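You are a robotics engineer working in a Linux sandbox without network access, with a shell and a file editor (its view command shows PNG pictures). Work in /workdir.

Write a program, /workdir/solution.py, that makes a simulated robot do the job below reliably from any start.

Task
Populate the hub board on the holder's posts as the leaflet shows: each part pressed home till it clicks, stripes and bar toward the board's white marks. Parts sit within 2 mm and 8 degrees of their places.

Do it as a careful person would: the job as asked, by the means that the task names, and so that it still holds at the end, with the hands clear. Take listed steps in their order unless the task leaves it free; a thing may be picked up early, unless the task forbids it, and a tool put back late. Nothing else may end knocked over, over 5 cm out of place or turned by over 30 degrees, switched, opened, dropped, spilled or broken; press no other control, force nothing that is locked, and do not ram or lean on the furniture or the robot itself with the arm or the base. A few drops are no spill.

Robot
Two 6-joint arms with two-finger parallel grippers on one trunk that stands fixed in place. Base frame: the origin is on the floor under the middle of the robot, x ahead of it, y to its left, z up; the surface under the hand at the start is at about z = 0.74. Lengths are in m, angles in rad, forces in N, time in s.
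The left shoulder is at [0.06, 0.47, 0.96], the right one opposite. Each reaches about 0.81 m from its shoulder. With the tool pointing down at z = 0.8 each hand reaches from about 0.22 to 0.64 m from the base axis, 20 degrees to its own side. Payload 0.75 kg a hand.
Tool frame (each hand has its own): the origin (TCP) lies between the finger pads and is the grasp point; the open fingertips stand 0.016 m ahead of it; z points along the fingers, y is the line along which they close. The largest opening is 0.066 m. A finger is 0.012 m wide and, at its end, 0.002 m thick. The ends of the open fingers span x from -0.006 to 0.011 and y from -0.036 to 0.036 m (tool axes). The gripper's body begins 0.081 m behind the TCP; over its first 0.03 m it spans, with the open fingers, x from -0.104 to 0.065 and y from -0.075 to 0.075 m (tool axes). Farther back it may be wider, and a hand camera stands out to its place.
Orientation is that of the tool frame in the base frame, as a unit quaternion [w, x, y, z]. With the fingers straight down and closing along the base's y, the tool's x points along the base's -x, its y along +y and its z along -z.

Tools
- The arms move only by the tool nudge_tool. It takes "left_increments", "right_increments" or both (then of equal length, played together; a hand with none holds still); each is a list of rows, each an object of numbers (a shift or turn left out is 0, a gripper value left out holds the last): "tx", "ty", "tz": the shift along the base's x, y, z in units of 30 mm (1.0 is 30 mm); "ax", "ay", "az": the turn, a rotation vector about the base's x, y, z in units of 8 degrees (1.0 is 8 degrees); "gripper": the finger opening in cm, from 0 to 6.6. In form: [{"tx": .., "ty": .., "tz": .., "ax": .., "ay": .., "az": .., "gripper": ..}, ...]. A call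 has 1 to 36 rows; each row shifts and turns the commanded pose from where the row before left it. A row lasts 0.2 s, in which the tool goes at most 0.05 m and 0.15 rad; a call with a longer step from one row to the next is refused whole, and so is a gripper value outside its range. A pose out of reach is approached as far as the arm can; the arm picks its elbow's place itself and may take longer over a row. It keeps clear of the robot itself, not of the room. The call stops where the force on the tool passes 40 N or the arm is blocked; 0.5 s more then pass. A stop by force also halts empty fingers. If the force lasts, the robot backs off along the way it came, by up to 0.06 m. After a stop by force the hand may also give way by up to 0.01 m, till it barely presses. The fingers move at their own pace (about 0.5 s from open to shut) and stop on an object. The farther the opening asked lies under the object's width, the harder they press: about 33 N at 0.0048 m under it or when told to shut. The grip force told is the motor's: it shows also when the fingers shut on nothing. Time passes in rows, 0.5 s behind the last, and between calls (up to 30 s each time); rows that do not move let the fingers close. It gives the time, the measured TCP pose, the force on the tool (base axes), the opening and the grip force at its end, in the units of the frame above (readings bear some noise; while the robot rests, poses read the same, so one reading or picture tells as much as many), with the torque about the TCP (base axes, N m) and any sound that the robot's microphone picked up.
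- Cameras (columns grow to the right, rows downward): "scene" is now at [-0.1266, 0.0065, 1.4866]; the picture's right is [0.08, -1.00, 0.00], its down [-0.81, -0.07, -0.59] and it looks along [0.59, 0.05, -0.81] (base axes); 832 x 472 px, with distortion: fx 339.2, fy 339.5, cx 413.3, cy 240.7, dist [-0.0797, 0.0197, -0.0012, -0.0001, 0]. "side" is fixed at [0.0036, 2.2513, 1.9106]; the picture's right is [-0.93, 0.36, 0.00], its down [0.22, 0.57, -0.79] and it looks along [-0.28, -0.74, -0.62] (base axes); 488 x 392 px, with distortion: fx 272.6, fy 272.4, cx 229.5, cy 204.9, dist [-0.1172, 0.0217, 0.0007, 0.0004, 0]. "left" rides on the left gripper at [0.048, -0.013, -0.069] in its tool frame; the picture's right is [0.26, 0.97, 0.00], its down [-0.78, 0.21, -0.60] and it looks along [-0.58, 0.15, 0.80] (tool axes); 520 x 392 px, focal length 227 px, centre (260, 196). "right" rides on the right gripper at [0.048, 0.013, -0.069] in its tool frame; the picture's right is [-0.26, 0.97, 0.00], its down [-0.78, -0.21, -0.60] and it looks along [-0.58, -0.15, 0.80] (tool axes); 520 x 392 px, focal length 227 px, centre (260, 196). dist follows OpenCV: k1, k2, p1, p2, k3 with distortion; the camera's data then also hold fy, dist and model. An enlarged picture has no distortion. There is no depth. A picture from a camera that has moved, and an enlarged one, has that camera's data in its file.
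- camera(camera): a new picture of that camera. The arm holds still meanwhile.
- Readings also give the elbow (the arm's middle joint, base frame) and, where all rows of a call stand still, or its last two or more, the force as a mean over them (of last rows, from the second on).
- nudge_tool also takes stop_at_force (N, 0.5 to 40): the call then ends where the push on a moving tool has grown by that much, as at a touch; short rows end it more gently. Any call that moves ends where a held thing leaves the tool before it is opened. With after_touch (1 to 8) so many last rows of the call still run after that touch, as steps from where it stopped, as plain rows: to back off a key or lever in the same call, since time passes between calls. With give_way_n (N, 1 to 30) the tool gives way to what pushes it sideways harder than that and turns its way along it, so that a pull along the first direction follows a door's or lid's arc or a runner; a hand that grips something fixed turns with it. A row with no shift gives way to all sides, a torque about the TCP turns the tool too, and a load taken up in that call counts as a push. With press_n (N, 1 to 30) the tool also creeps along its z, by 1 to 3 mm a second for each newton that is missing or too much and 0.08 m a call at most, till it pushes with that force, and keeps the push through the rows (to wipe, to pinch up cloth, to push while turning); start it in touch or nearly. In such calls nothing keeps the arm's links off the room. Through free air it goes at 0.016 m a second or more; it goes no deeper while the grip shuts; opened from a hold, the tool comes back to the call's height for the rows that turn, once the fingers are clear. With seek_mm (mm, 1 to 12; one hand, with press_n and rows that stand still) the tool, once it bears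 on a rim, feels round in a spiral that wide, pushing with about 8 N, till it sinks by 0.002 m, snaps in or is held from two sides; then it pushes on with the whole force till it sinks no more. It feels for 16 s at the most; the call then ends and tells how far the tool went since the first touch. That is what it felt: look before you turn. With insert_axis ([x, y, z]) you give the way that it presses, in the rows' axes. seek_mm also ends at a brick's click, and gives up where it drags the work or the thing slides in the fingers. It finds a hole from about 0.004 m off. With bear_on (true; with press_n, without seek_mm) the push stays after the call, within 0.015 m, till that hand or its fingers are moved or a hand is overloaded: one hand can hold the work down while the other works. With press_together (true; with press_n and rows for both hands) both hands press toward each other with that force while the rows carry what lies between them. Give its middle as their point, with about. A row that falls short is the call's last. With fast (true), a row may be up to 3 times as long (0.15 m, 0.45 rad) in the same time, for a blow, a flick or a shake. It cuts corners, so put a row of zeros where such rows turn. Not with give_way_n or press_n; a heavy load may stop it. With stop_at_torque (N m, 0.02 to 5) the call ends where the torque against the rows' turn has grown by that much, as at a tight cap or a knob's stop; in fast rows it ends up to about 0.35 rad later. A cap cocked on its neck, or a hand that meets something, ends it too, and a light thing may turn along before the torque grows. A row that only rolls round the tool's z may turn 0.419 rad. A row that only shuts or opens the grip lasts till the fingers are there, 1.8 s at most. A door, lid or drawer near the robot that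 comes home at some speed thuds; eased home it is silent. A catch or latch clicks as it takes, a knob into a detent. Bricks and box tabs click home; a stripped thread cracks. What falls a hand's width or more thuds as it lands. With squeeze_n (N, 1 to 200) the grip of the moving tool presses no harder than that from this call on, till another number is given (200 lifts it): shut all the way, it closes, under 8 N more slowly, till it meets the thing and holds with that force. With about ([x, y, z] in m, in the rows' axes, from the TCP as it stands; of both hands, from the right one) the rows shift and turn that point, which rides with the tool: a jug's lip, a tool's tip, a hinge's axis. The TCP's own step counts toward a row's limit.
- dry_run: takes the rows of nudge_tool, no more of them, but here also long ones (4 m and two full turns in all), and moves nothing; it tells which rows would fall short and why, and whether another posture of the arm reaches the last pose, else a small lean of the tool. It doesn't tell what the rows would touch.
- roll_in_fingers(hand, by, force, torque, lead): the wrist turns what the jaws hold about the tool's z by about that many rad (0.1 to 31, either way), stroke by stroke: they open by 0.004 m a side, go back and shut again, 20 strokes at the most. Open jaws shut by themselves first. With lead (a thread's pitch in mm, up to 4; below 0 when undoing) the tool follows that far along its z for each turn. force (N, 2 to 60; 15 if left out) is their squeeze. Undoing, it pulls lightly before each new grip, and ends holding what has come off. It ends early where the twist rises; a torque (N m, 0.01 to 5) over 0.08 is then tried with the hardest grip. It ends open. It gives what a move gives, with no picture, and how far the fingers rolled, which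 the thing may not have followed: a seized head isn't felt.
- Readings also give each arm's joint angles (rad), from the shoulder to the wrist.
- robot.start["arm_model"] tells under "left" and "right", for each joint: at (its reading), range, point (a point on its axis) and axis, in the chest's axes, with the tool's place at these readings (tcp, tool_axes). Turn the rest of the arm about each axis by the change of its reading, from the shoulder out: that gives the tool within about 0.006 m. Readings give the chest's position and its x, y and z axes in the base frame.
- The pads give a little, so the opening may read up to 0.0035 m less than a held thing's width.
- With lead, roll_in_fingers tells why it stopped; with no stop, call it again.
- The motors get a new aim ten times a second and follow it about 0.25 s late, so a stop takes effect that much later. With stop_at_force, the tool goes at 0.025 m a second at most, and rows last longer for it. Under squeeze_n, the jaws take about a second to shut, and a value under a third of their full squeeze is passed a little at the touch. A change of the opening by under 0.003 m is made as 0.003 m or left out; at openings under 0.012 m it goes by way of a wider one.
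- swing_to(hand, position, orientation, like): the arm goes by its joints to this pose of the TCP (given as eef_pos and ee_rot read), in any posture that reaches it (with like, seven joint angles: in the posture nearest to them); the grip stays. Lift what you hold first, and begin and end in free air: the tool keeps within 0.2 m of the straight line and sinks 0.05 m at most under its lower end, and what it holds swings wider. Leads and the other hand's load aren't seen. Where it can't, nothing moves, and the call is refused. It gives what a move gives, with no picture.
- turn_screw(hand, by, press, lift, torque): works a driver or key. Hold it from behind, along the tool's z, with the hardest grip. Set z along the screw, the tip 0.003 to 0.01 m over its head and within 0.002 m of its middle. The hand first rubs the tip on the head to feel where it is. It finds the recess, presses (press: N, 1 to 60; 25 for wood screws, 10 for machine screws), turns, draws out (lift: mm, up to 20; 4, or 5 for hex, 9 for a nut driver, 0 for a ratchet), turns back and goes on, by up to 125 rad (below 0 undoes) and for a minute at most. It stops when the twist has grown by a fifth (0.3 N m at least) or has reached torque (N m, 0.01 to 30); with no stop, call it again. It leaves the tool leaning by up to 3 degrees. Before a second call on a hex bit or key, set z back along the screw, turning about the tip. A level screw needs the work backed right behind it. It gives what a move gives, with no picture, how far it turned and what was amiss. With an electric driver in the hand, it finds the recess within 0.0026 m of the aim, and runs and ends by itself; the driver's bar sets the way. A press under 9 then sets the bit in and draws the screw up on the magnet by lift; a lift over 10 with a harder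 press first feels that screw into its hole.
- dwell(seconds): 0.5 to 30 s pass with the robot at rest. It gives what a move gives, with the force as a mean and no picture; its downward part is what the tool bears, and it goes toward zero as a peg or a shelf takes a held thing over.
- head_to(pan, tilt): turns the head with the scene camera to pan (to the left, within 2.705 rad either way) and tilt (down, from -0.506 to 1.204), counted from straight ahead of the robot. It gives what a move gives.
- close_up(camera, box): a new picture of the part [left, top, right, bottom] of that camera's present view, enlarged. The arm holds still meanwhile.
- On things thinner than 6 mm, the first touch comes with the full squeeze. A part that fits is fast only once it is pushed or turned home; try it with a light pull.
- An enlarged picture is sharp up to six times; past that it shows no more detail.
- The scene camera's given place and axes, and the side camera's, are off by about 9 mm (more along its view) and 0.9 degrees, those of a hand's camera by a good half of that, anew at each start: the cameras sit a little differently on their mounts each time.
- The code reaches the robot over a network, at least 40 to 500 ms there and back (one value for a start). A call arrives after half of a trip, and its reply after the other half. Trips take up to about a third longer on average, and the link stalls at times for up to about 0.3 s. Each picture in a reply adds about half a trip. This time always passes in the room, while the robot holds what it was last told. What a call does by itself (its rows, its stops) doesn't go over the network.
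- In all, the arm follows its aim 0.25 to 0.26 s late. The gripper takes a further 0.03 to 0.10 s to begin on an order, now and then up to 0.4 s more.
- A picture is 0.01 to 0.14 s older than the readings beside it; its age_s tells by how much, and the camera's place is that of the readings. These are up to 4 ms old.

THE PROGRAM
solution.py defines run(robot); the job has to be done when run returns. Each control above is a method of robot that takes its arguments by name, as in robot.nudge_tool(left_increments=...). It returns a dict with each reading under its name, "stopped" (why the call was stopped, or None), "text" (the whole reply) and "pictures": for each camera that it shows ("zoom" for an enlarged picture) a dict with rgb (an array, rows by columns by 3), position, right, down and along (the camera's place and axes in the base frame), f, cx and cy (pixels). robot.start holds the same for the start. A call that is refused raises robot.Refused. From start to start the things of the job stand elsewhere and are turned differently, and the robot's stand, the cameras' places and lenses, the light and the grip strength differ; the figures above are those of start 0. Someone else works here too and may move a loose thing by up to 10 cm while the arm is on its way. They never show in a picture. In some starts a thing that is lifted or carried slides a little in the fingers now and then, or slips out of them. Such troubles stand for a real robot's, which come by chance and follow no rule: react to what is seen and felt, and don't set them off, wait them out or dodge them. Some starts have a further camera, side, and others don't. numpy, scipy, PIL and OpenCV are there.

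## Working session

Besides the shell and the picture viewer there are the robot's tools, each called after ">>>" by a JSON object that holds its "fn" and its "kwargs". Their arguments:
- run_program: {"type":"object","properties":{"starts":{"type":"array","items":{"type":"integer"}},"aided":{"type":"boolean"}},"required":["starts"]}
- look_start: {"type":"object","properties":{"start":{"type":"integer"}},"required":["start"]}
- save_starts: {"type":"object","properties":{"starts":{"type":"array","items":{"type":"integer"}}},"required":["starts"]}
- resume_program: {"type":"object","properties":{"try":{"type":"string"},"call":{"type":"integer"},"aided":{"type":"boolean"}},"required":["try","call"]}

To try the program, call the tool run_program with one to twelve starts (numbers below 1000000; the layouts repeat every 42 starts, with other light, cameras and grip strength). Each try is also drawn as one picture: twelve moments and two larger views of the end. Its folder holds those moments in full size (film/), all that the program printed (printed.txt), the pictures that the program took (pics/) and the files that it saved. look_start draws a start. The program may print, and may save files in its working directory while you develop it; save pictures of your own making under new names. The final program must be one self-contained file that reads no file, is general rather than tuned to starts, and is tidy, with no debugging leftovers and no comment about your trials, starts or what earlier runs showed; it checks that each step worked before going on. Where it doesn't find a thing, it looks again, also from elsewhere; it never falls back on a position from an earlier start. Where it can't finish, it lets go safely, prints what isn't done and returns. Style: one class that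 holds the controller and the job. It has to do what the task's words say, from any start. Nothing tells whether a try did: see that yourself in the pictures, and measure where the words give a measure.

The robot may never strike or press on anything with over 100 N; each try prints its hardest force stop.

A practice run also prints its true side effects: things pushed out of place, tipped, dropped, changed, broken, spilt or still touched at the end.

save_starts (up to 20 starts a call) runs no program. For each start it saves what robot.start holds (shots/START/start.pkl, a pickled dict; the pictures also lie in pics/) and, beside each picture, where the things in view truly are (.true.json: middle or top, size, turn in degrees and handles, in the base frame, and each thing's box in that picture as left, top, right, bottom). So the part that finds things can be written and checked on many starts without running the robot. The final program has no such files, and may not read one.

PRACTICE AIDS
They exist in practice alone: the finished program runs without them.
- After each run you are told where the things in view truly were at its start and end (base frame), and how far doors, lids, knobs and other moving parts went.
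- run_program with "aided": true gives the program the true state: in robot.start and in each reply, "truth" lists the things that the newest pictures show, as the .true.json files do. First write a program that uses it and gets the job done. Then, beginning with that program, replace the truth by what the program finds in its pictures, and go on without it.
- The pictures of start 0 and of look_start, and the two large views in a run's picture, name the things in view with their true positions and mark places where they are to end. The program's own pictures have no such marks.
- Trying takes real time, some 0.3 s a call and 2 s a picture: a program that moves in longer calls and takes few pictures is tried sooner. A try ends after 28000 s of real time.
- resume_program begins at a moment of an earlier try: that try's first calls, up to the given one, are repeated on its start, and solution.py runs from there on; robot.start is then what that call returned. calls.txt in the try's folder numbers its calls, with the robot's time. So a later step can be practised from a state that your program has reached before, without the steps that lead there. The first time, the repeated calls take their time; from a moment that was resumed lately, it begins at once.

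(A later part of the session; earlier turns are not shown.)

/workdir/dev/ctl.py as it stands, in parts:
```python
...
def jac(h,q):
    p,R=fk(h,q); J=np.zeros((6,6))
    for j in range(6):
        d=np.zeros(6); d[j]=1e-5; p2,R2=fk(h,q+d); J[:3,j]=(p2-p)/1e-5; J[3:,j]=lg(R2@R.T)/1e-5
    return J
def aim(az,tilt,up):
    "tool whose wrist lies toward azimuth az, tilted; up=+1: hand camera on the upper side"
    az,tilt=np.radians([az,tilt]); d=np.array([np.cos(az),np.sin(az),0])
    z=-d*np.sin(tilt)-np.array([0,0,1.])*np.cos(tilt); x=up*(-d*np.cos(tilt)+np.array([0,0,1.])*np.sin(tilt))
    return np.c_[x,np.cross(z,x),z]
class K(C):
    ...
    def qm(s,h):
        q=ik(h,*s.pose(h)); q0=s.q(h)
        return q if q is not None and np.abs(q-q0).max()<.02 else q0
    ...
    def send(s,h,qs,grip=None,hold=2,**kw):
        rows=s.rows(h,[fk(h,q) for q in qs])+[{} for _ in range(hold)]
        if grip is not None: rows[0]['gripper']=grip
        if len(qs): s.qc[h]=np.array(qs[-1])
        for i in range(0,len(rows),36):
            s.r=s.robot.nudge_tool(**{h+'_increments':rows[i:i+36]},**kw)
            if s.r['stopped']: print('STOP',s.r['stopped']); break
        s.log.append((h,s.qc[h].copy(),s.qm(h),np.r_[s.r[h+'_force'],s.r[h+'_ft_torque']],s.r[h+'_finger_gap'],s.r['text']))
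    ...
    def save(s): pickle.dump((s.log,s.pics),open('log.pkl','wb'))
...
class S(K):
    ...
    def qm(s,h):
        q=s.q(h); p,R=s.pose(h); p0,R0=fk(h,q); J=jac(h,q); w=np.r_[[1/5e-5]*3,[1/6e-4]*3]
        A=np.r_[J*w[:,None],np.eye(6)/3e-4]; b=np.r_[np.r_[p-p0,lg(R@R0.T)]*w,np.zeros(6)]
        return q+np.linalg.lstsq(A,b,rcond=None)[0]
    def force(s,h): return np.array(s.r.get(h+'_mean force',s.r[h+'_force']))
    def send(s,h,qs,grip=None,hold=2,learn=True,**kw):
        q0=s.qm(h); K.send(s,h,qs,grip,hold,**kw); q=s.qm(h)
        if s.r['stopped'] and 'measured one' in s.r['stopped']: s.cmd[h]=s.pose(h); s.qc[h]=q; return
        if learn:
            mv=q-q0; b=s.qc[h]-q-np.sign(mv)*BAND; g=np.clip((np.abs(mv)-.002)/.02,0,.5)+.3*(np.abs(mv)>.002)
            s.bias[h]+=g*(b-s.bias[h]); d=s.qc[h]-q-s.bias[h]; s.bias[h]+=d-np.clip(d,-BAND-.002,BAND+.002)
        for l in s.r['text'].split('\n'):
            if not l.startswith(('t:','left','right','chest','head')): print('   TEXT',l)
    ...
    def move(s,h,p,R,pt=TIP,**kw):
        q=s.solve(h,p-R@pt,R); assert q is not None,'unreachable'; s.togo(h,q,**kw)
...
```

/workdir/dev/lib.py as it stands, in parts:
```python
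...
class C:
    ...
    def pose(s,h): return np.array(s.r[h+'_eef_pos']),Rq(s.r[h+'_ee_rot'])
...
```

View /workdir/tmp/m.png

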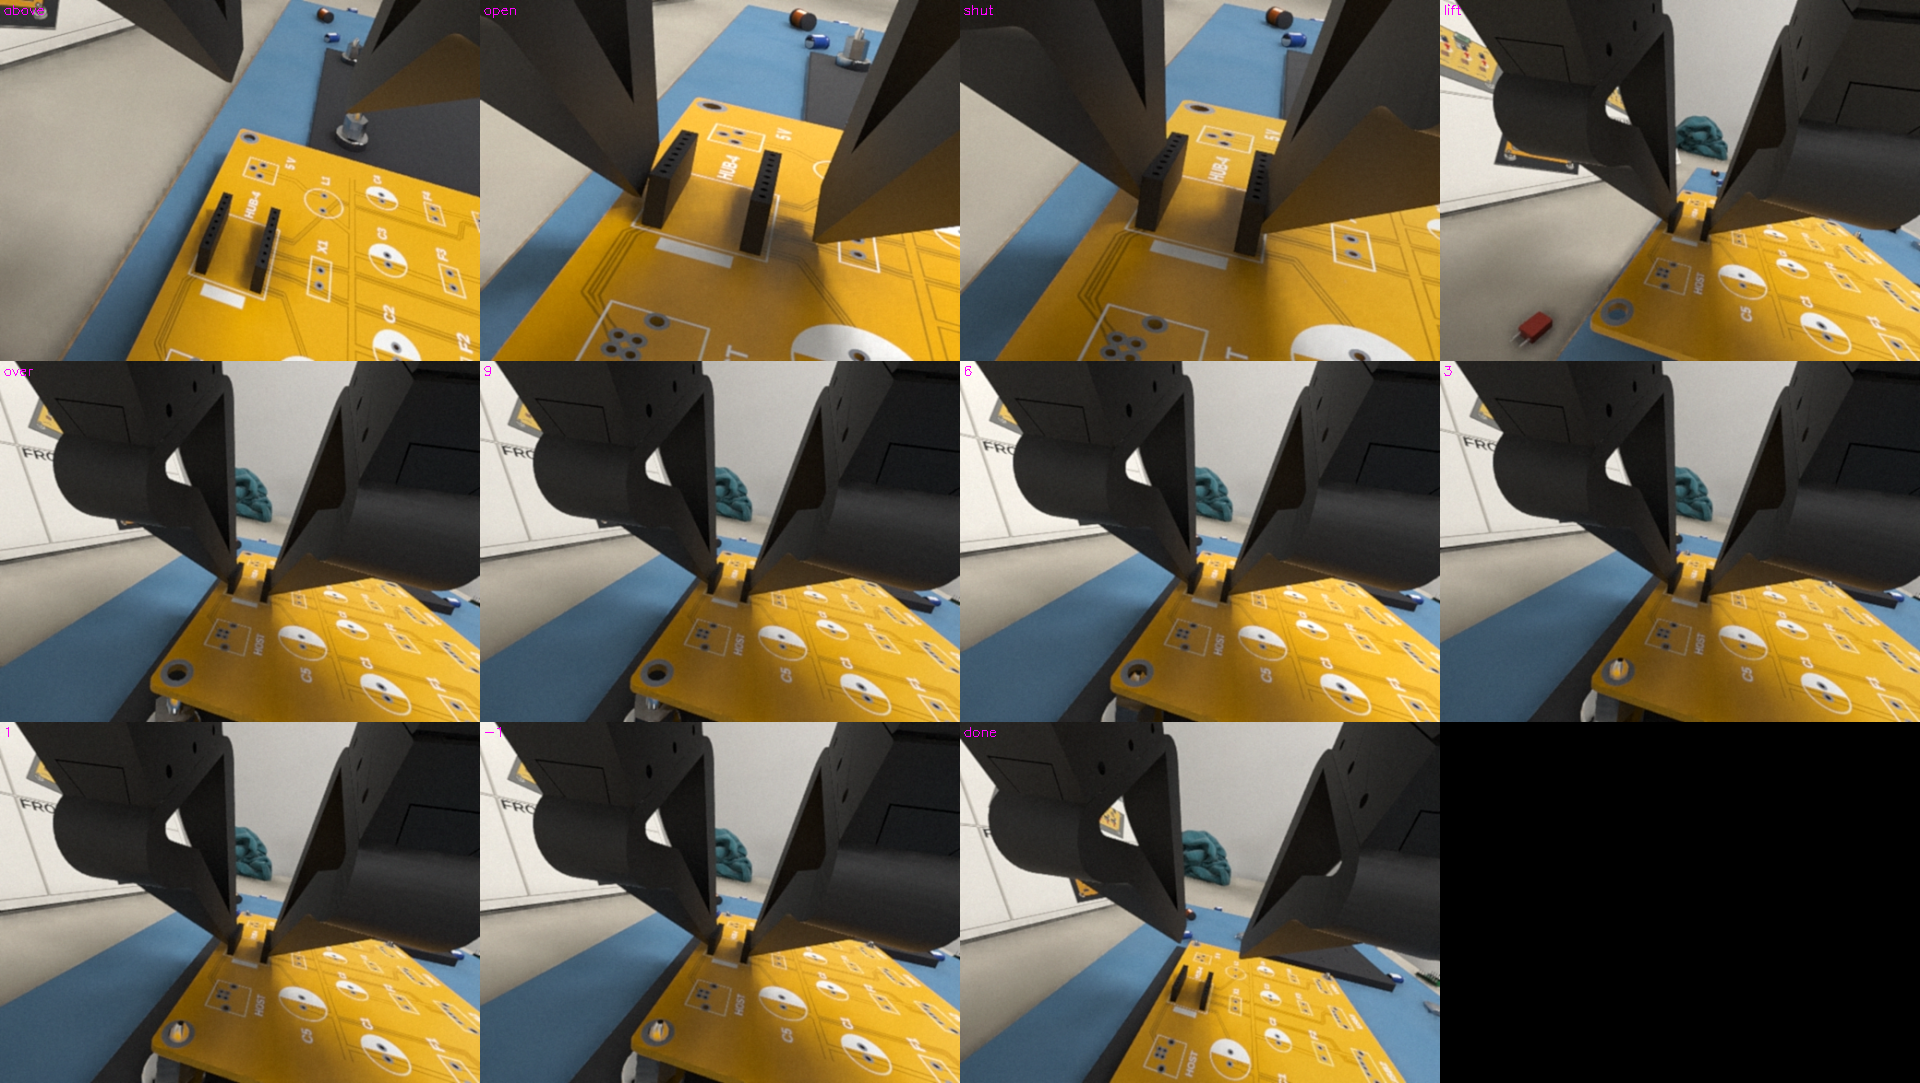

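```bash
cd /workdir; cat > tmp/id.py <<'E'
import sys; sys.path.insert(0,'dev')
from ctl import *
L,P=pickle.load(open(sys.argv[1]+'/log.pkl','rb'))
h=sys.argv[2]
L=[l for l in L if l[0]==h]
qc=np.array([l[1] for l in L]); q=np.array([l[2] for l in L]); W=np.array([l[3] for l in L])
tau=np.array([jac(h,a).T@w for a,w in zip(q,W)])
f=lambda v:' '.join('%5.1f'%x for x in v)
for i in range(int(sys.argv[3]),min(len(L),int(sys.argv[4]))):
    print('%2d'%i,'step',f((qc[i]-qc[i-1])*1e3),'| mv',f((q[i]-q[i-1])*1e3),'| dq',f((qc[i]-q[i])*1e3),'| tau',f(tau[i]))
print(q[i])
E
python3 tmp/id.py runs/014_start0 left 1 34
```

```text
 1 step   8.0  54.6  24.8  36.8 -80.3 -72.9 | mv   0.8  55.4  10.2  42.0 -73.4 -75.0 | dq   9.1  -7.7  20.8  -1.1 -36.9  -7.8 | tau  -0.5  -1.7  -1.0   0.1   0.0  -0.1
 2 step   0.0  17.6   0.0   7.5  -5.7 -13.8 | mv   0.4  13.2  10.7  11.9 -15.2 -19.4 | dq   8.8  -3.3  10.0  -5.5 -27.4  -2.1 | tau   0.0  -0.5   0.5  -0.1   0.5  -0.0
 3 step   0.0  20.3   0.0  12.4 -21.1 -21.2 | mv  -0.0  23.3  -2.3   6.1  -3.9 -16.1 | dq   8.8  -6.2  12.3   0.8 -44.7  -7.1 | tau   1.2  -1.1   2.3  -0.3   2.6  -0.0
 4 step   0.0   0.0   0.0   7.6 -11.6  -6.1 | mv   0.8  -0.1  -0.2   6.5 -21.1  -9.1 | dq   8.0  -6.0  12.5   1.9 -35.2  -4.2 | tau   1.1  -1.7   0.4   0.1   1.4  -0.0
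 5 step   0.0   0.0   0.0   0.9  12.3   6.9 | mv  -0.2   1.8  -0.1   7.5   5.8  -0.7 | dq   8.2  -7.9  12.6  -4.8 -28.8   3.4 | tau   0.3  -0.3   0.7  -0.1   0.6   0.0
 6 step   0.0   0.0 -11.9 -19.2   8.8   8.7 | mv   0.4   1.3  -5.8 -13.3   9.0   5.9 | dq   7.8  -9.2   6.5 -10.7 -29.0   6.2 | tau  -0.3  -1.0  -0.1   0.1   0.5   0.1
 7 step   0.0   0.0  -2.3   0.0   0.0   3.5 | mv   0.3   0.2  -0.4  -0.9  -0.3   1.8 | dq   7.5  -9.4   4.6  -9.8 -28.7   7.9 | tau   0.1  -0.1   2.1  -0.4   1.7   0.0
 8 step   0.0   0.0  -3.7  -7.3   4.0   7.6 | mv   0.4  -0.1  -2.0  -4.0   1.1   2.0 | dq   7.1  -9.3   3.0 -13.0 -25.8  13.5 | tau   1.1   0.7   2.5  -0.3   1.7   0.0
 9 step   0.0   0.0   0.0  13.8 -11.3  -0.3 | mv  -0.3  -0.6  -0.3   3.6  -7.5   8.9 | dq   7.4  -8.7   3.3  -2.8 -29.5   4.3 | tau   1.1  -0.1   1.2  -0.1   1.2  -0.1
10 step   0.0   0.0   0.0   0.0  11.4  -9.7 | mv   0.6   1.1  -3.4   2.0  11.7  -3.5 | dq   6.8  -9.8   6.6  -4.8 -29.8  -1.8 | tau   1.4   0.6   2.5  -0.4   1.8  -0.0
11 step   0.0   0.0   0.0 -13.7  -8.2  10.5 | mv  -0.4   0.2  -0.4 -11.0 -10.0   8.6 | dq   7.3  -9.9   7.1  -7.5 -27.9   0.1 | tau   0.4  -0.2   0.7   0.0   0.7   0.0
12 step   0.0   0.0   0.0  10.5  13.0 -11.0 | mv   0.5  -0.1  -0.6   3.6  13.6  -8.4 | dq   6.8  -9.9   7.6  -0.6 -28.5  -2.5 | tau   0.3  -0.2   1.7  -0.4   1.3  -0.0
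13 step   0.0   0.0   0.0  -9.5 -10.9   9.8 | mv  -0.1   0.1   0.4  -1.2 -11.8   4.8 | dq   6.9  -9.9   7.3  -8.9 -27.6   2.5 | tau  -0.4  -0.8  -0.7   0.2  -0.1   0.0
14 step   0.0   0.0   0.0   0.0  11.8  -7.7 | mv  -0.1   0.7  -0.9  -4.1  15.9  -0.3 | dq   7.0 -10.6   8.2  -4.8 -31.7  -5.0 | tau   1.2   0.2   2.3  -0.2   1.7   0.1
15 step   0.0   0.0   0.0   0.0   0.0   0.0 | mv   0.8   0.4  -0.8   0.3  -2.9  -6.8 | dq   6.2 -11.1   8.9  -5.1 -28.8   1.8 | tau   0.1  -0.7   0.5   0.1   0.7   0.0
16 step   0.0 -72.7  19.1 -18.3  12.2  42.2 | mv   0.2 -42.2  11.6 -14.0  10.6  33.8 | dq   6.0 -41.6  16.5  -9.3 -27.2  10.1 | tau  -2.0   1.6  -2.8   0.2  -3.1   0.0
17 step 277.7 160.0 -296.7 -97.3 -60.8 347.6 | mv 275.9 129.7 -285.3 -90.6 -54.0 341.8 | dq   7.9 -11.4   5.1 -16.0 -34.0  15.8 | tau   1.4   0.9   2.9  -0.1   2.5   0.1
18 step   0.0  26.1   0.0  16.7 -19.8 -22.2 | mv  -0.2  24.0  -4.3   5.4 -21.8 -12.8 | dq   8.1  -9.3   9.4  -4.8 -32.0   6.4 | tau   0.9  -0.6   1.2  -0.1   1.6  -0.1
19 step   0.0   0.0  16.5   7.5  -4.5  -9.0 | mv  -0.0   1.1  11.7   7.9  -7.8 -10.0 | dq   8.2 -10.4  14.3  -5.2 -28.7   7.4 | tau   0.0  -1.4  -1.0   0.1  -0.2  -0.1
20 step   0.0   0.0   0.0   2.6   8.8  -1.8 | mv   0.5  -0.1   4.2   5.9  -1.7  -3.3 | dq   7.7 -10.3  10.2  -8.5 -18.2   8.9 | tau  -0.1  -1.4  -1.4   0.1  -0.8  -0.1
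21 step   0.0   0.0 -11.7 -13.4   6.8  11.5 | mv  -0.6   1.5  -1.8  -7.2  10.4   7.0 | dq   8.2 -11.8   0.3 -14.7 -21.8  13.4 | tau   0.4   0.1   1.5  -0.1   1.3   0.0
22 step   0.0   0.0  -5.5   0.0   0.0   0.0 | mv   0.3  -0.1  -5.6  -1.6   1.6   3.1 | dq   7.9 -11.7   0.4 -13.1 -23.4  10.3 | tau   1.3   0.7   2.8  -0.4   2.3  -0.1
23 step   0.0   0.0  -2.1   0.0   0.0  -5.5 | mv  -0.2   0.7  -1.1   2.1   0.4  -1.8 | dq   8.1 -12.4  -0.5 -15.1 -23.8   6.7 | tau   1.1   0.9   2.2  -0.3   1.6  -0.1
24 step   0.0   0.0   0.0   0.0  -8.2  -2.5 | mv   0.3   0.2  -2.9  -1.6  -2.5  -6.9 | dq   7.8 -12.7   2.4 -13.5 -29.5  11.1 | tau   1.2   1.0   3.0  -0.4   2.5  -0.0
25 step   0.0   0.0   0.0   0.0   9.6  10.7 | mv  -0.0  -0.1  -1.2  -0.2   0.1   8.9 | dq   7.8 -12.5   3.5 -13.4 -20.0  12.9 | tau  -0.3  -0.4  -0.4   0.0  -0.3  -0.0
26 step   0.0   0.0   0.0  -5.8   1.7   0.0 | mv  -0.0  -0.1   0.5  -0.1   0.0  -0.0 | dq   7.8 -12.5   3.0 -19.0 -18.3  13.0 | tau  -0.5  -0.7  -1.3   0.1  -0.9  -0.0
27 step   0.0   0.0   0.0   0.1   0.8   0.0 | mv  -0.0   0.4  -0.0   0.0   0.2  -0.0 | dq   7.8 -12.9   3.1 -18.9 -17.7  13.0 | tau  -0.3  -0.9  -1.4   0.2  -0.9  -0.0
28 step   0.0   0.0   0.0   0.0   0.2  -6.9 | mv   0.0  -0.1   0.1   0.1   3.9  -4.7 | dq   7.8 -12.8   3.0 -19.0 -21.4  10.9 | tau   1.5   0.4   1.9   0.0   1.7   0.0
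29 step   0.0   0.0   0.0   0.1  -7.6   8.7 | mv  -0.2  -0.0   0.7  -1.7  -5.2   3.1 | dq   8.0 -12.8   2.3 -17.1 -23.9  16.5 | tau   0.3   0.2   0.6   0.0   0.5   0.0
30 step   0.0   7.3   0.0  10.4   0.0 -10.7 | mv   0.1   2.8  -1.0  -0.6  -0.2   1.4 | dq   7.9  -8.2   3.4  -6.2 -23.7   4.4 | tau   1.6   0.8   2.9  -0.3   2.4  -0.1
31 step   0.0   1.3   0.0   1.1   0.0  -2.3 | mv   0.1   0.1  -0.1   0.0  -0.1   0.0 | dq   7.8  -7.0   3.5  -5.1 -23.6   2.1 | tau   1.2   0.5   2.2  -0.3   1.9  -0.0
32 step   0.0   0.4   0.0   0.7   0.0  -1.9 | mv   0.1   0.6  -0.7   0.2  -0.0  -0.0 | dq   7.7  -7.3   4.2  -4.6 -23.6   0.2 | tau   1.0   0.4   2.1  -0.3   1.8  -0.1
33 step   0.0   5.5   0.0   2.5  -6.2  -5.3 | mv   0.2   4.2  -1.3   1.8  -0.1   0.2 | dq   7.5  -5.9   5.5  -3.9 -29.6  -5.3 | tau   0.5  -0.3   2.0  -0.3   2.1  -0.0
[ 0.6654  1.0666  0.8775  0.6511  0.9072 -1.309 ]
```

```bash
cd /workdir; cat > solution.py <<'E'
import sys; sys.path.insert(0,'/workdir/dev')
from ctl import *
def run(robot):
    c=S(robot); up=np.array([0,0,1e-3])
    h='left'; R=aim(90,40,-1); p=np.array([0.556,0.145,0.7656+.0055])
    c.move(h,p+90*up,R,grip=2.8)
    def st(d,hold=1): c.send(h,[c.qc[h]+np.array(d)*1e-3] if np.any(d) else [],hold=hold)
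    Z=[0]*6
    for i in range(3): st(Z)
    st([0,50,0,0,0,0]); 
    for i in range(4): st(Z)
    for j,a in((5,5),(4,3),(3,3),(2,2),(0,2)):
        d=np.zeros(6); d[j]=a
        for i in range(10): st(d)
        st(Z); st(Z)
    c.save()
E
```

```text
(no output)
```

>>> {"fn": "run_program", "kwargs": {"starts": [0], "aided": true}}

```text
start 0: the program ran to its end; ended at 79 s after 69 calls; force stops 0; side effects: none; picture: runs/015_start0/film.png
truly, at the start (base frame, m): large hub board middle [0.516, 0.145, 0.769], turned -90.0 degrees; upright usb socket middle [0.322, 0.211, 0.753], turned -118.0 degrees; small capacitor middle [0.329, -0.122, 0.754], turned 101.0 degrees; square usb socket middle [0.297, 0.115, 0.755], turned -147.0 degrees; box fuse middle [0.344, 0.031, 0.752], turned -138.0 degrees; small capacitor middle [0.536, -0.104, 0.754], turned -45.0 degrees; large capacitor middle [0.326, -0.052, 0.756], turned 38.0 degrees; upright usb socket middle [0.32, -0.006, 0.753], turned 173.0 degrees; tall crystal middle [0.322, -0.084, 0.752], turned -12.0 degrees; small capacitor middle [0.308, 0.068, 0.754], turned 59.0 degrees; upright usb socket middle [0.477, -0.134, 0.753], turned -34.0 degrees; power jack middle [0.358, 0.077, 0.755], turned 143.0 degrees; chip module middle [0.259, -0.167, 0.746], turned 103.0 degrees; small capacitor middle [0.52, -0.248, 0.744], turned -148.0 degrees; box fuse middle [0.441, 0.141, 0.752], turned -164.0 degrees; choke coil middle [0.549, -0.161, 0.756], turned 37.0 degrees
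truly, at the end (base frame, m): large hub board middle [0.516, 0.145, 0.769], turned -90.0 degrees; upright usb socket middle [0.322, 0.211, 0.753], turned -118.0 degrees; small capacitor middle [0.329, -0.122, 0.754], turned 101.0 degrees; square usb socket middle [0.297, 0.115, 0.755], turned -147.0 degrees; box fuse middle [0.344, 0.031, 0.752], turned -138.0 degrees; small capacitor middle [0.536, -0.104, 0.754], turned -45.0 degrees; large capacitor middle [0.326, -0.052, 0.756], turned 38.0 degrees; upright usb socket middle [0.32, -0.006, 0.753], turned 173.0 degrees; tall crystal middle [0.322, -0.084, 0.752], turned -12.0 degrees; small capacitor middle [0.308, 0.068, 0.754], turned 59.0 degrees; upright usb socket middle [0.477, -0.134, 0.753], turned -34.0 degrees; power jack middle [0.358, 0.077, 0.755], turned 143.0 degrees; chip module middle [0.259, -0.167, 0.746], turned 103.0 degrees; small capacitor middle [0.52, -0.248, 0.744], turned -148.0 degrees; box fuse middle [0.441, 0.141, 0.752], turned -164.0 degrees; choke coil middle [0.549, -0.161, 0.756], turned 37.0 degrees
```

```bash
cd /workdir; python3 tmp/id.py runs/015_start0 left 1 100
```

```text
 1 step   0.0   0.0   0.0   0.0   0.0   0.0 | mv  -0.1   0.1  -0.3   0.0  -0.3  -0.0 | dq   4.9  -6.8   1.8  -5.4 -27.4   3.1 | tau   1.6   0.6   2.7  -0.4   2.3  -0.0
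 2 step   0.0   0.0   0.0   0.0   0.0   0.0 | mv   0.1   0.1  -0.2   0.1  -0.2   0.0 | dq   4.8  -6.9   2.0  -5.5 -27.2   3.0 | tau   1.6   0.2   2.4  -0.3   2.2  -0.0
 3 step   0.0   0.0   0.0   0.0   0.0   0.0 | mv  -0.0   0.4  -1.3  -0.4   0.2   0.0 | dq   4.8  -7.4   3.3  -5.1 -27.4   3.0 | tau   1.9   0.6   2.9  -0.3   2.5  -0.0
 4 step   0.0  50.0   0.0   0.0   0.0   0.0 | mv  -0.3  51.3  -5.2   1.5   2.1   1.3 | dq   5.1  -8.7   8.6  -6.6 -29.5   1.6 | tau   1.5   0.7   3.4  -0.4   2.6   0.0
 5 step   0.0   0.0   0.0   0.0   0.0   0.0 | mv   0.0   1.1  -1.0  -0.2   0.3   0.0 | dq   5.0  -9.8   9.5  -6.3 -29.8   1.6 | tau   1.5   0.6   3.0  -0.3   2.3   0.0
 6 step   0.0   0.0   0.0   0.0   0.0   0.0 | mv  -0.1   0.1  -0.2   0.0  -0.1  -0.0 | dq   5.1  -9.8   9.7  -6.3 -29.7   1.6 | tau   1.6   0.5   2.8  -0.2   2.3   0.0
 7 step   0.0   0.0   0.0   0.0   0.0   0.0 | mv   0.0   0.6  -0.7   0.2   0.0   0.0 | dq   5.0 -10.4  10.4  -6.6 -29.7   1.6 | tau   1.5   0.7   2.9  -0.3   2.1   0.0
 8 step   0.0   0.0   0.0   0.0   0.0   0.0 | mv   0.3   0.4  -1.3  -1.6   0.4   0.3 | dq   4.8 -10.8  11.8  -4.9 -30.2   1.3 | tau   1.7   0.5   2.7  -0.2   2.1   0.0
 9 step   0.0   0.0   0.0   0.0   0.0   5.0 | mv  -0.3   0.8  -2.1  -0.1   0.9  10.0 | dq   5.1 -11.7  13.9  -4.8 -31.0  -3.6 | tau   1.8  -0.2   2.8  -0.1   2.5   0.0
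10 step   0.0   0.0   0.0   0.0   0.0   5.0 | mv  -0.0   0.6  -1.2  -0.2   0.5   0.1 | dq   5.1 -12.2  15.1  -4.7 -31.5   1.3 | tau   1.4   0.5   2.9  -0.3   2.2   0.0
11 step   0.0   0.0   0.0   0.0   0.0   5.0 | mv   0.1   0.1  -0.2   0.2  -0.3   8.9 | dq   5.1 -12.3  15.3  -4.9 -31.1  -2.6 | tau  -0.1  -0.3   0.3  -0.0   0.3  -0.0
12 step   0.0   0.0   0.0   0.0   0.0   5.0 | mv  -0.1   0.6  -0.3   0.1   0.3  -0.1 | dq   5.2 -13.0  15.5  -5.0 -31.5   2.5 | tau   1.0   0.1   1.0   0.1   0.9   0.0
13 step   0.0   0.0   0.0   0.0   0.0   5.0 | mv  -0.1   0.2   0.4   5.0   0.1   5.2 | dq   5.3 -13.1  15.1  -9.9 -31.6   2.2 | tau   0.0  -0.3   0.7   0.0   0.8   0.1
14 step   0.0   0.0   0.0   0.0   0.0   5.0 | mv  -0.1   0.1   0.1  -0.1   0.0  -0.0 | dq   5.5 -13.2  15.0  -9.9 -31.6   7.3 | tau   0.6  -0.5   0.5   0.1   0.8   0.0
15 step   0.0   0.0   0.0   0.0   0.0   5.0 | mv   0.0   0.2  -0.1  -0.1   0.2   6.9 | dq   5.4 -13.4  15.1  -9.7 -31.8   5.3 | tau  -0.5  -0.8   0.2  -0.1   0.4   0.0
16 step   0.0   0.0   0.0   0.0   0.0   5.0 | mv   0.0   0.4  -0.5   0.1   1.2   9.0 | dq   5.4 -13.8  15.6  -9.9 -33.0   1.3 | tau   1.1   0.1   2.4  -0.2   2.0   0.0
17 step   0.0   0.0   0.0   0.0   0.0   5.0 | mv   0.2  -0.7   0.5   0.4  -5.2   0.3 | dq   5.2 -13.1  15.1 -10.2 -27.8   6.0 | tau  -0.7  -1.1  -1.7   0.4  -0.9   0.0
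18 step   0.0   0.0   0.0   0.0   0.0   5.0 | mv   0.0  -0.0   1.4  -0.6  -0.4   8.4 | dq   5.1 -13.1  13.7  -9.6 -27.4   2.6 | tau   0.5   0.1   0.9  -0.1   0.8  -0.0
19 step   0.0   0.0   0.0   0.0   0.0   0.0 | mv  -0.1  -0.1   0.3   0.0   0.2   0.2 | dq   5.3 -13.0  13.4  -9.6 -27.6   2.4 | tau   0.1  -0.5   0.4   0.0   0.6   0.0
20 step   0.0   0.0   0.0   0.0   0.0   0.0 | mv  -0.0   0.1   0.1   0.3   0.2   0.0 | dq   5.3 -13.2  13.3  -9.9 -27.8   2.4 | tau   0.2  -0.1   0.5   0.0   0.4   0.0
21 step   0.0   0.0   0.0   0.0   3.0   0.0 | mv   0.3   0.2  -0.4  -1.4   0.0   0.2 | dq   5.0 -13.4  13.7  -8.5 -24.8   2.2 | tau  -0.0  -0.2   0.4  -0.0   0.3   0.0
22 step   0.0   0.0   0.0   0.0   3.0   0.0 | mv  -0.4   0.7   0.4   1.2   5.6   0.8 | dq   5.3 -14.1  13.4  -9.7 -27.4   1.4 | tau  -0.0  -0.6   0.1   0.1   0.2   0.0
23 step   0.0   0.0   0.0   0.0   3.0   0.0 | mv   0.4  -0.1  -0.1  -1.6   0.2   0.3 | dq   4.9 -14.1  13.4  -8.1 -24.5   1.1 | tau  -0.1  -0.2   0.2  -0.0   0.1  -0.0
24 step   0.0   0.0   0.0   0.0   3.0   0.0 | mv  -0.3   0.1   3.0  -0.0   0.0  -0.2 | dq   5.3 -14.2  10.4  -8.1 -21.6   1.3 | tau  -0.9  -0.8  -1.5   0.2  -1.0   0.0
25 step   0.0   0.0   0.0   0.0   3.0   0.0 | mv  -0.0   0.1  -1.4  -1.1  13.3   0.4 | dq   5.3 -14.3  11.9  -7.0 -31.8   0.9 | tau   1.2   0.8   3.0  -0.4   2.1  -0.0
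26 step   0.0   0.0   0.0   0.0   3.0   0.0 | mv   0.0   0.1  -0.3  -0.3  -0.0  -0.5 | dq   5.2 -14.4  12.2  -6.8 -28.8   1.4 | tau   0.2   0.4   1.2  -0.2   0.8   0.0
27 step   0.0   0.0   0.0   0.0   3.0   0.0 | mv   0.0   0.0   0.0   0.0   0.0   0.0 | dq   5.2 -14.4  12.2  -6.8 -25.8   1.4 | tau   0.7   0.6   1.4  -0.1   0.8   0.1
28 step   0.0   0.0   0.0   0.0   3.0   0.0 | mv   0.1   0.1  -0.0  -0.4  -0.1   0.1 | dq   5.1 -14.5  12.2  -6.4 -22.7   1.4 | tau  -0.1  -0.4  -0.9   0.3  -0.5   0.0
29 step   0.0   0.0   0.0   0.0   3.0   0.0 | mv  -0.1   0.0   0.1   3.7   4.2   0.2 | dq   5.2 -14.5  12.0 -10.1 -23.9   1.2 | tau  -0.3  -0.4  -0.4  -0.1  -0.3  -0.0
30 step   0.0   0.0   0.0   0.0   3.0   0.0 | mv  -0.2   0.3  -0.3  -0.0   1.4  -0.0 | dq   5.4 -14.8  12.4 -10.1 -22.2   1.2 | tau   0.0  -0.7  -0.6   0.0  -0.4  -0.0
31 step   0.0   0.0   0.0   0.0   0.0   0.0 | mv   0.0  -0.4   1.2   0.2  -0.5  -0.1 | dq   5.4 -14.4  11.2 -10.2 -21.7   1.3 | tau  -0.2  -0.6  -0.7  -0.0  -0.5  -0.0
32 step   0.0   0.0   0.0   0.0   0.0   0.0 | mv  -0.1   0.1   0.1  -0.1   0.0  -0.0 | dq   5.5 -14.5  11.1 -10.2 -21.7   1.3 | tau  -0.1  -0.7  -0.7   0.1  -0.4  -0.0
33 step   0.0   0.0   0.0   3.0   0.0   0.0 | mv   0.1   0.1   0.2  -0.0   0.1  -0.0 | dq   5.5 -14.6  11.0  -7.1 -21.8   1.3 | tau   0.3  -0.5  -0.7   0.1  -0.4  -0.0
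34 step   0.0   0.0   0.0   3.0   0.0   0.0 | mv   0.1   0.1   0.2  -0.0   0.1  -0.0 | dq   5.4 -14.7  10.8  -4.1 -21.8   1.3 | tau  -0.1  -0.3  -0.4  -0.1  -0.3  -0.1
35 step   0.0   0.0   0.0   3.0   0.0   0.0 | mv  -0.3   0.1   0.3   1.4   0.2  -0.2 | dq   5.6 -14.8  10.5  -2.5 -22.0   1.6 | tau  -0.2  -0.0   0.2  -0.2  -0.0  -0.0
36 step   0.0   0.0   0.0   3.0   0.0   0.0 | mv   0.2   0.3   0.1   2.0   7.9   0.3 | dq   5.5 -15.1  10.3  -1.6 -29.9   1.2 | tau   1.5   1.3   2.7  -0.5   1.7  -0.1
37 step   0.0   0.0   0.0   3.0   0.0   0.0 | mv   0.6  -0.3  -0.2  10.4  -4.6  -3.1 | dq   4.8 -14.8  10.5  -9.0 -25.3   4.3 | tau  -1.0  -1.1  -1.7   0.1  -1.0  -0.0
38 step   0.0   0.0   0.0   3.0   0.0   0.0 | mv  -0.3   0.2   0.5   1.8  -0.1   0.1 | dq   5.2 -15.0  10.0  -7.8 -25.2   4.2 | tau   0.0  -1.0  -0.9   0.2  -0.2  -0.0
39 step   0.0   0.0   0.0   3.0   0.0   0.0 | mv  -0.1   0.2  -0.0   0.2   0.2   0.1 | dq   5.2 -15.2  10.0  -5.0 -25.4   4.0 | tau   0.4  -0.0   0.6  -0.1   0.6  -0.0
40 step   0.0   0.0   0.0   3.0   0.0   0.0 | mv  -0.0   0.5  -0.5   0.2   0.3  -0.0 | dq   5.3 -15.7  10.5  -2.1 -25.7   4.0 | tau   0.4  -0.0   0.5  -0.1   0.5  -0.0
41 step   0.0   0.0   0.0   3.0   0.0   0.0 | mv  -0.0   0.7  -1.8   1.7   3.9   4.8 | dq   5.3 -16.4  12.3  -0.8 -29.6  -0.7 | tau   1.5   1.3   2.5  -0.5   1.6  -0.1
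42 step   0.0   0.0   0.0   3.0   0.0   0.0 | mv  -0.6  -0.5   0.2   9.9  -3.7  -2.0 | dq   5.9 -15.9  12.1  -7.7 -25.9   1.2 | tau   0.6  -0.5   0.3   0.1   0.4   0.0
43 step   0.0   0.0   0.0   0.0   0.0   0.0 | mv   0.0   0.0   0.0   0.0   0.0   0.0 | dq   5.9 -15.9  12.1  -7.7 -25.9   1.2 | tau  -0.0  -0.1   0.5  -0.2   0.3   0.0
44 step   0.0   0.0   0.0   0.0   0.0   0.0 | mv   0.0   0.2   0.0  -0.0  -0.1  -0.0 | dq   5.9 -16.0  12.1  -7.7 -25.8   1.3 | tau   0.9   0.0   0.7  -0.0   0.6  -0.0
45 step   0.0   0.0   2.0   0.0   0.0   0.0 | mv  -0.4   0.0   0.4   1.4   0.3  -0.2 | dq   6.2 -16.1  13.6  -9.1 -26.1   1.5 | tau   0.9  -0.2   0.4   0.1   0.4   0.0
46 step   0.0   0.0   2.0   0.0   0.0   0.0 | mv  -0.1  -0.0   1.5   0.4  -0.5  -4.5 | dq   6.4 -16.0  14.1  -9.5 -25.6   6.0 | tau  -0.3  -1.2  -1.6   0.3  -0.8  -0.0
47 step   0.0   0.0   2.0   0.0   0.0   0.0 | mv   0.0   0.5   2.7   0.4  -0.3  -2.2 | dq   6.3 -16.5  13.4  -9.8 -25.2   8.2 | tau  -0.9  -1.3  -2.1   0.3  -1.2  -0.0
48 step   0.0   0.0   2.0   0.0   0.0   0.0 | mv  -0.1   0.3   0.2   0.2   0.3   6.8 | dq   6.5 -16.8  15.2 -10.0 -25.6   1.3 | tau   0.2  -0.7  -0.8   0.4  -0.5   0.0
49 step   0.0   0.0   2.0   0.0   0.0   0.0 | mv   0.2  -0.6   4.4  -0.2   0.3  -0.0 | dq   6.3 -16.2  12.8  -9.8 -25.9   1.4 | tau  -0.9  -0.8  -1.8   0.3  -1.2  -0.0
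50 step   0.0   0.0   2.0   0.0   0.0   0.0 | mv  -0.1   0.1   2.2   0.2  -0.7   0.1 | dq   6.4 -16.2  12.6 -10.0 -25.1   1.3 | tau  -0.9  -0.7  -1.7   0.2  -1.0  -0.0
51 step   0.0   0.0   2.0   0.0   0.0   0.0 | mv   0.1  -0.2   2.0   0.1  -2.7   0.1 | dq   6.3 -16.0  12.6 -10.1 -22.4   1.2 | tau  -0.1  -0.8  -1.6   0.4  -0.9  -0.0
52 step   0.0   0.0   2.0   0.0   0.0   0.0 | mv  -0.2   0.2   8.6  -0.3  -2.4  -3.1 | dq   6.5 -16.2   6.0  -9.8 -20.0   4.4 | tau   0.4  -0.2   0.4  -0.2   0.3  -0.1
53 step   0.0   0.0   2.0   0.0   0.0   0.0 | mv   0.0   0.1   0.5   2.0   0.4  -4.0 | dq   6.5 -16.3   7.5 -11.8 -20.4   8.4 | tau  -0.6  -1.0  -2.1   0.3  -1.3  -0.0
54 step   0.0   0.0   2.0   0.0   0.0   0.0 | mv   0.2  -0.2  -0.0  -2.2   9.0   7.1 | dq   6.3 -16.1   9.5  -9.7 -29.4   1.3 | tau   1.7   0.9   3.0  -0.3   2.1   0.0
55 step   0.0   0.0   0.0   0.0   0.0   0.0 | mv  -0.1  -0.0  -0.2   0.3   0.0  -0.3 | dq   6.5 -16.0   9.7 -10.0 -29.5   1.7 | tau   1.4   1.2   3.0  -0.4   1.9   0.0
56 step   0.0   0.0   0.0   0.0   0.0   0.0 | mv   0.1   0.5  -1.2  -0.1   0.4   0.1 | dq   6.4 -16.5  10.9  -9.9 -29.9   1.5 | tau   0.7   1.0   2.6  -0.5   1.7   0.1
57 step   2.0   0.0   0.0   0.0   0.0   0.0 | mv  -0.1   0.1  -0.1   0.1  -0.2   0.2 | dq   8.5 -16.5  11.0 -10.0 -29.7   1.3 | tau   0.3   0.4   1.9  -0.3   1.4   0.0
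58 step   2.0   0.0   0.0   0.0   0.0   0.0 | mv   0.3   0.0  -0.1  -0.1  -0.4   2.1 | dq  10.1 -16.6  11.1  -9.9 -29.3  -0.8 | tau   0.7   0.2   1.1  -0.1   0.9   0.0
59 step   2.0   0.0   0.0   0.0   0.0   0.0 | mv   2.3   0.4  -0.8  -0.3  -0.5   1.7 | dq   9.8 -17.0  11.9  -9.6 -28.8  -2.5 | tau   0.4   0.2   0.9  -0.1   0.8   0.0
60 step   2.0   0.0   0.0   0.0   0.0   0.0 | mv   1.7  -0.5   0.2   0.0   0.2  -8.7 | dq  10.1 -16.5  11.8  -9.6 -28.9   6.1 | tau   0.3  -0.5  -0.6   0.2  -0.1  -0.0
61 step   2.0   0.0   0.0   0.0   0.0   0.0 | mv   1.7   0.2   0.5  -0.1  -3.2  -0.3 | dq  10.4 -16.7  11.3  -9.5 -25.8   6.5 | tau  -0.8  -0.8  -1.2   0.0  -0.6  -0.0
62 step   2.0   0.0   0.0   0.0   0.0   0.0 | mv   1.7   0.1   0.1   0.0  -0.6   0.3 | dq  10.7 -16.7  11.2  -9.5 -25.1   6.1 | tau  -0.5  -0.4  -0.5  -0.1  -0.2  -0.0
63 step   2.0   0.0   0.0   0.0   0.0   0.0 | mv   1.8   0.3  -0.0   0.1  -2.0  -0.0 | dq  10.8 -17.0  11.2  -9.6 -23.2   6.2 | tau  -0.1  -0.9  -1.1   0.2  -0.4  -0.0
64 step   2.0   0.0   0.0   0.0   0.0   0.0 | mv   2.4  -0.1   3.5   0.3  -3.4  -0.1 | dq  10.5 -16.9   7.7 -10.0 -19.8   6.2 | tau  -1.3  -1.0  -2.2   0.2  -1.4  -0.1
65 step   2.0   0.0   0.0   0.0   0.0   0.0 | mv   0.5  -0.1  -0.2   0.2   5.1  -0.1 | dq  12.0 -16.8   7.9 -10.1 -24.9   6.3 | tau   0.3   1.2   2.1  -0.6   1.1   0.0
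66 step   2.0   0.0   0.0   0.0   0.0   0.0 | mv   1.0  -0.1   0.5   1.5   0.4  -2.1 | dq  12.9 -16.7   7.4 -11.6 -25.3   8.4 | tau  -0.7   0.2  -0.3  -0.3  -0.4  -0.1
67 step   0.0   0.0   0.0   0.0   0.0   0.0 | mv   0.3   0.1   0.2   0.0   0.1   0.0 | dq  12.6 -16.8   7.2 -11.6 -25.4   8.4 | tau  -0.2  -0.2  -0.4  -0.0  -0.2  -0.1
68 step   0.0   0.0   0.0   0.0   0.0   0.0 | mv   0.0   0.0   0.0   0.0   0.0   0.0 | dq  12.6 -16.8   7.2 -11.6 -25.4   8.4 | tau  -0.3  -0.0  -0.3  -0.1  -0.2  -0.0
[ 0.3948  0.8625  1.1472  0.7161  1.1359 -1.477 ]
```

```bash
cd /workdir; cat > solution.py <<'E'
import sys; sys.path.insert(0,'/workdir/dev')
from ctl import *
def run(robot):
    c=S(robot); up=np.array([0,0,1e-3])
    h='left'; R=aim(90,40,-1); p=np.array([0.556,0.145,0.7656+.0055])
    c.move(h,p+90*up,R,grip=2.8); c.move(h,p+60*up,R); c.send(h,[],hold=30)
    def st(row):
        q0=c.qm(h); p0,R0=c.pose(h); c.r=robot.nudge_tool(left_increments=[row,{},{}]); p1,R1=c.pose(h)
        f=lambda v:' '.join('%5.1f'%x for x in v)
        print(row,'| mv',f((c.qm(h)-q0)*1e3),'| dp',f((p1-p0)*1e3),'| tau',f(jac(h,q0).T@np.r_[c.force(h),c.r[h+'_ft_torque']]),file=F)
    F=open('o.txt','w')
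    for k in('tx','ty','tz'):
        for i in range(14): st({k:(-1 if k=='tz' else 1)*0.5/30})
    for i in range(10): st({'tx':1e-5})
    for i in range(10): st({'az':1e-5})
    for i in range(25): st({'az':0.0072})
E
```

```text
(no output)
```

>>> {"fn": "run_program", "kwargs": {"starts": [0], "aided": true}}

```text
start 0: the program ran to its end; ended at 130 s after 90 calls; force stops 0; side effects: none; picture: runs/016_start0/film.png
truly, at the start (base frame, m): large hub board middle [0.516, 0.145, 0.769], turned -90.0 degrees; upright usb socket middle [0.322, 0.211, 0.753], turned -118.0 degrees; small capacitor middle [0.329, -0.122, 0.754], turned 101.0 degrees; square usb socket middle [0.297, 0.115, 0.755], turned -147.0 degrees; box fuse middle [0.344, 0.031, 0.752], turned -138.0 degrees; small capacitor middle [0.536, -0.104, 0.754], turned -45.0 degrees; large capacitor middle [0.326, -0.052, 0.756], turned 38.0 degrees; upright usb socket middle [0.32, -0.006, 0.753], turned 173.0 degrees; tall crystal middle [0.322, -0.084, 0.752], turned -12.0 degrees; small capacitor middle [0.308, 0.068, 0.754], turned 59.0 degrees; upright usb socket middle [0.477, -0.134, 0.753], turned -34.0 degrees; power jack middle [0.358, 0.077, 0.755], turned 143.0 degrees; chip module middle [0.259, -0.167, 0.746], turned 103.0 degrees; small capacitor middle [0.52, -0.248, 0.744], turned -148.0 degrees; box fuse middle [0.441, 0.141, 0.752], turned -164.0 degrees; choke coil middle [0.549, -0.161, 0.756], turned 37.0 degrees
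truly, at the end (base frame, m): large hub board middle [0.516, 0.145, 0.769], turned -90.0 degrees; upright usb socket middle [0.322, 0.211, 0.753], turned -118.0 degrees; small capacitor middle [0.329, -0.122, 0.754], turned 101.0 degrees; square usb socket middle [0.297, 0.115, 0.755], turned -147.0 degrees; box fuse middle [0.344, 0.031, 0.752], turned -138.0 degrees; small capacitor middle [0.536, -0.104, 0.754], turned -45.0 degrees; large capacitor middle [0.326, -0.052, 0.756], turned 38.0 degrees; upright usb socket middle [0.32, -0.006, 0.753], turned 173.0 degrees; tall crystal middle [0.322, -0.084, 0.752], turned -12.0 degrees; small capacitor middle [0.308, 0.068, 0.754], turned 59.0 degrees; upright usb socket middle [0.477, -0.134, 0.753], turned -34.0 degrees; power jack middle [0.358, 0.077, 0.755], turned 143.0 degrees; chip module middle [0.259, -0.167, 0.746], turned 103.0 degrees; small capacitor middle [0.52, -0.248, 0.744], turned -148.0 degrees; box fuse middle [0.441, 0.141, 0.752], turned -164.0 degrees; choke coil middle [0.549, -0.161, 0.756], turned 37.0 degrees
```

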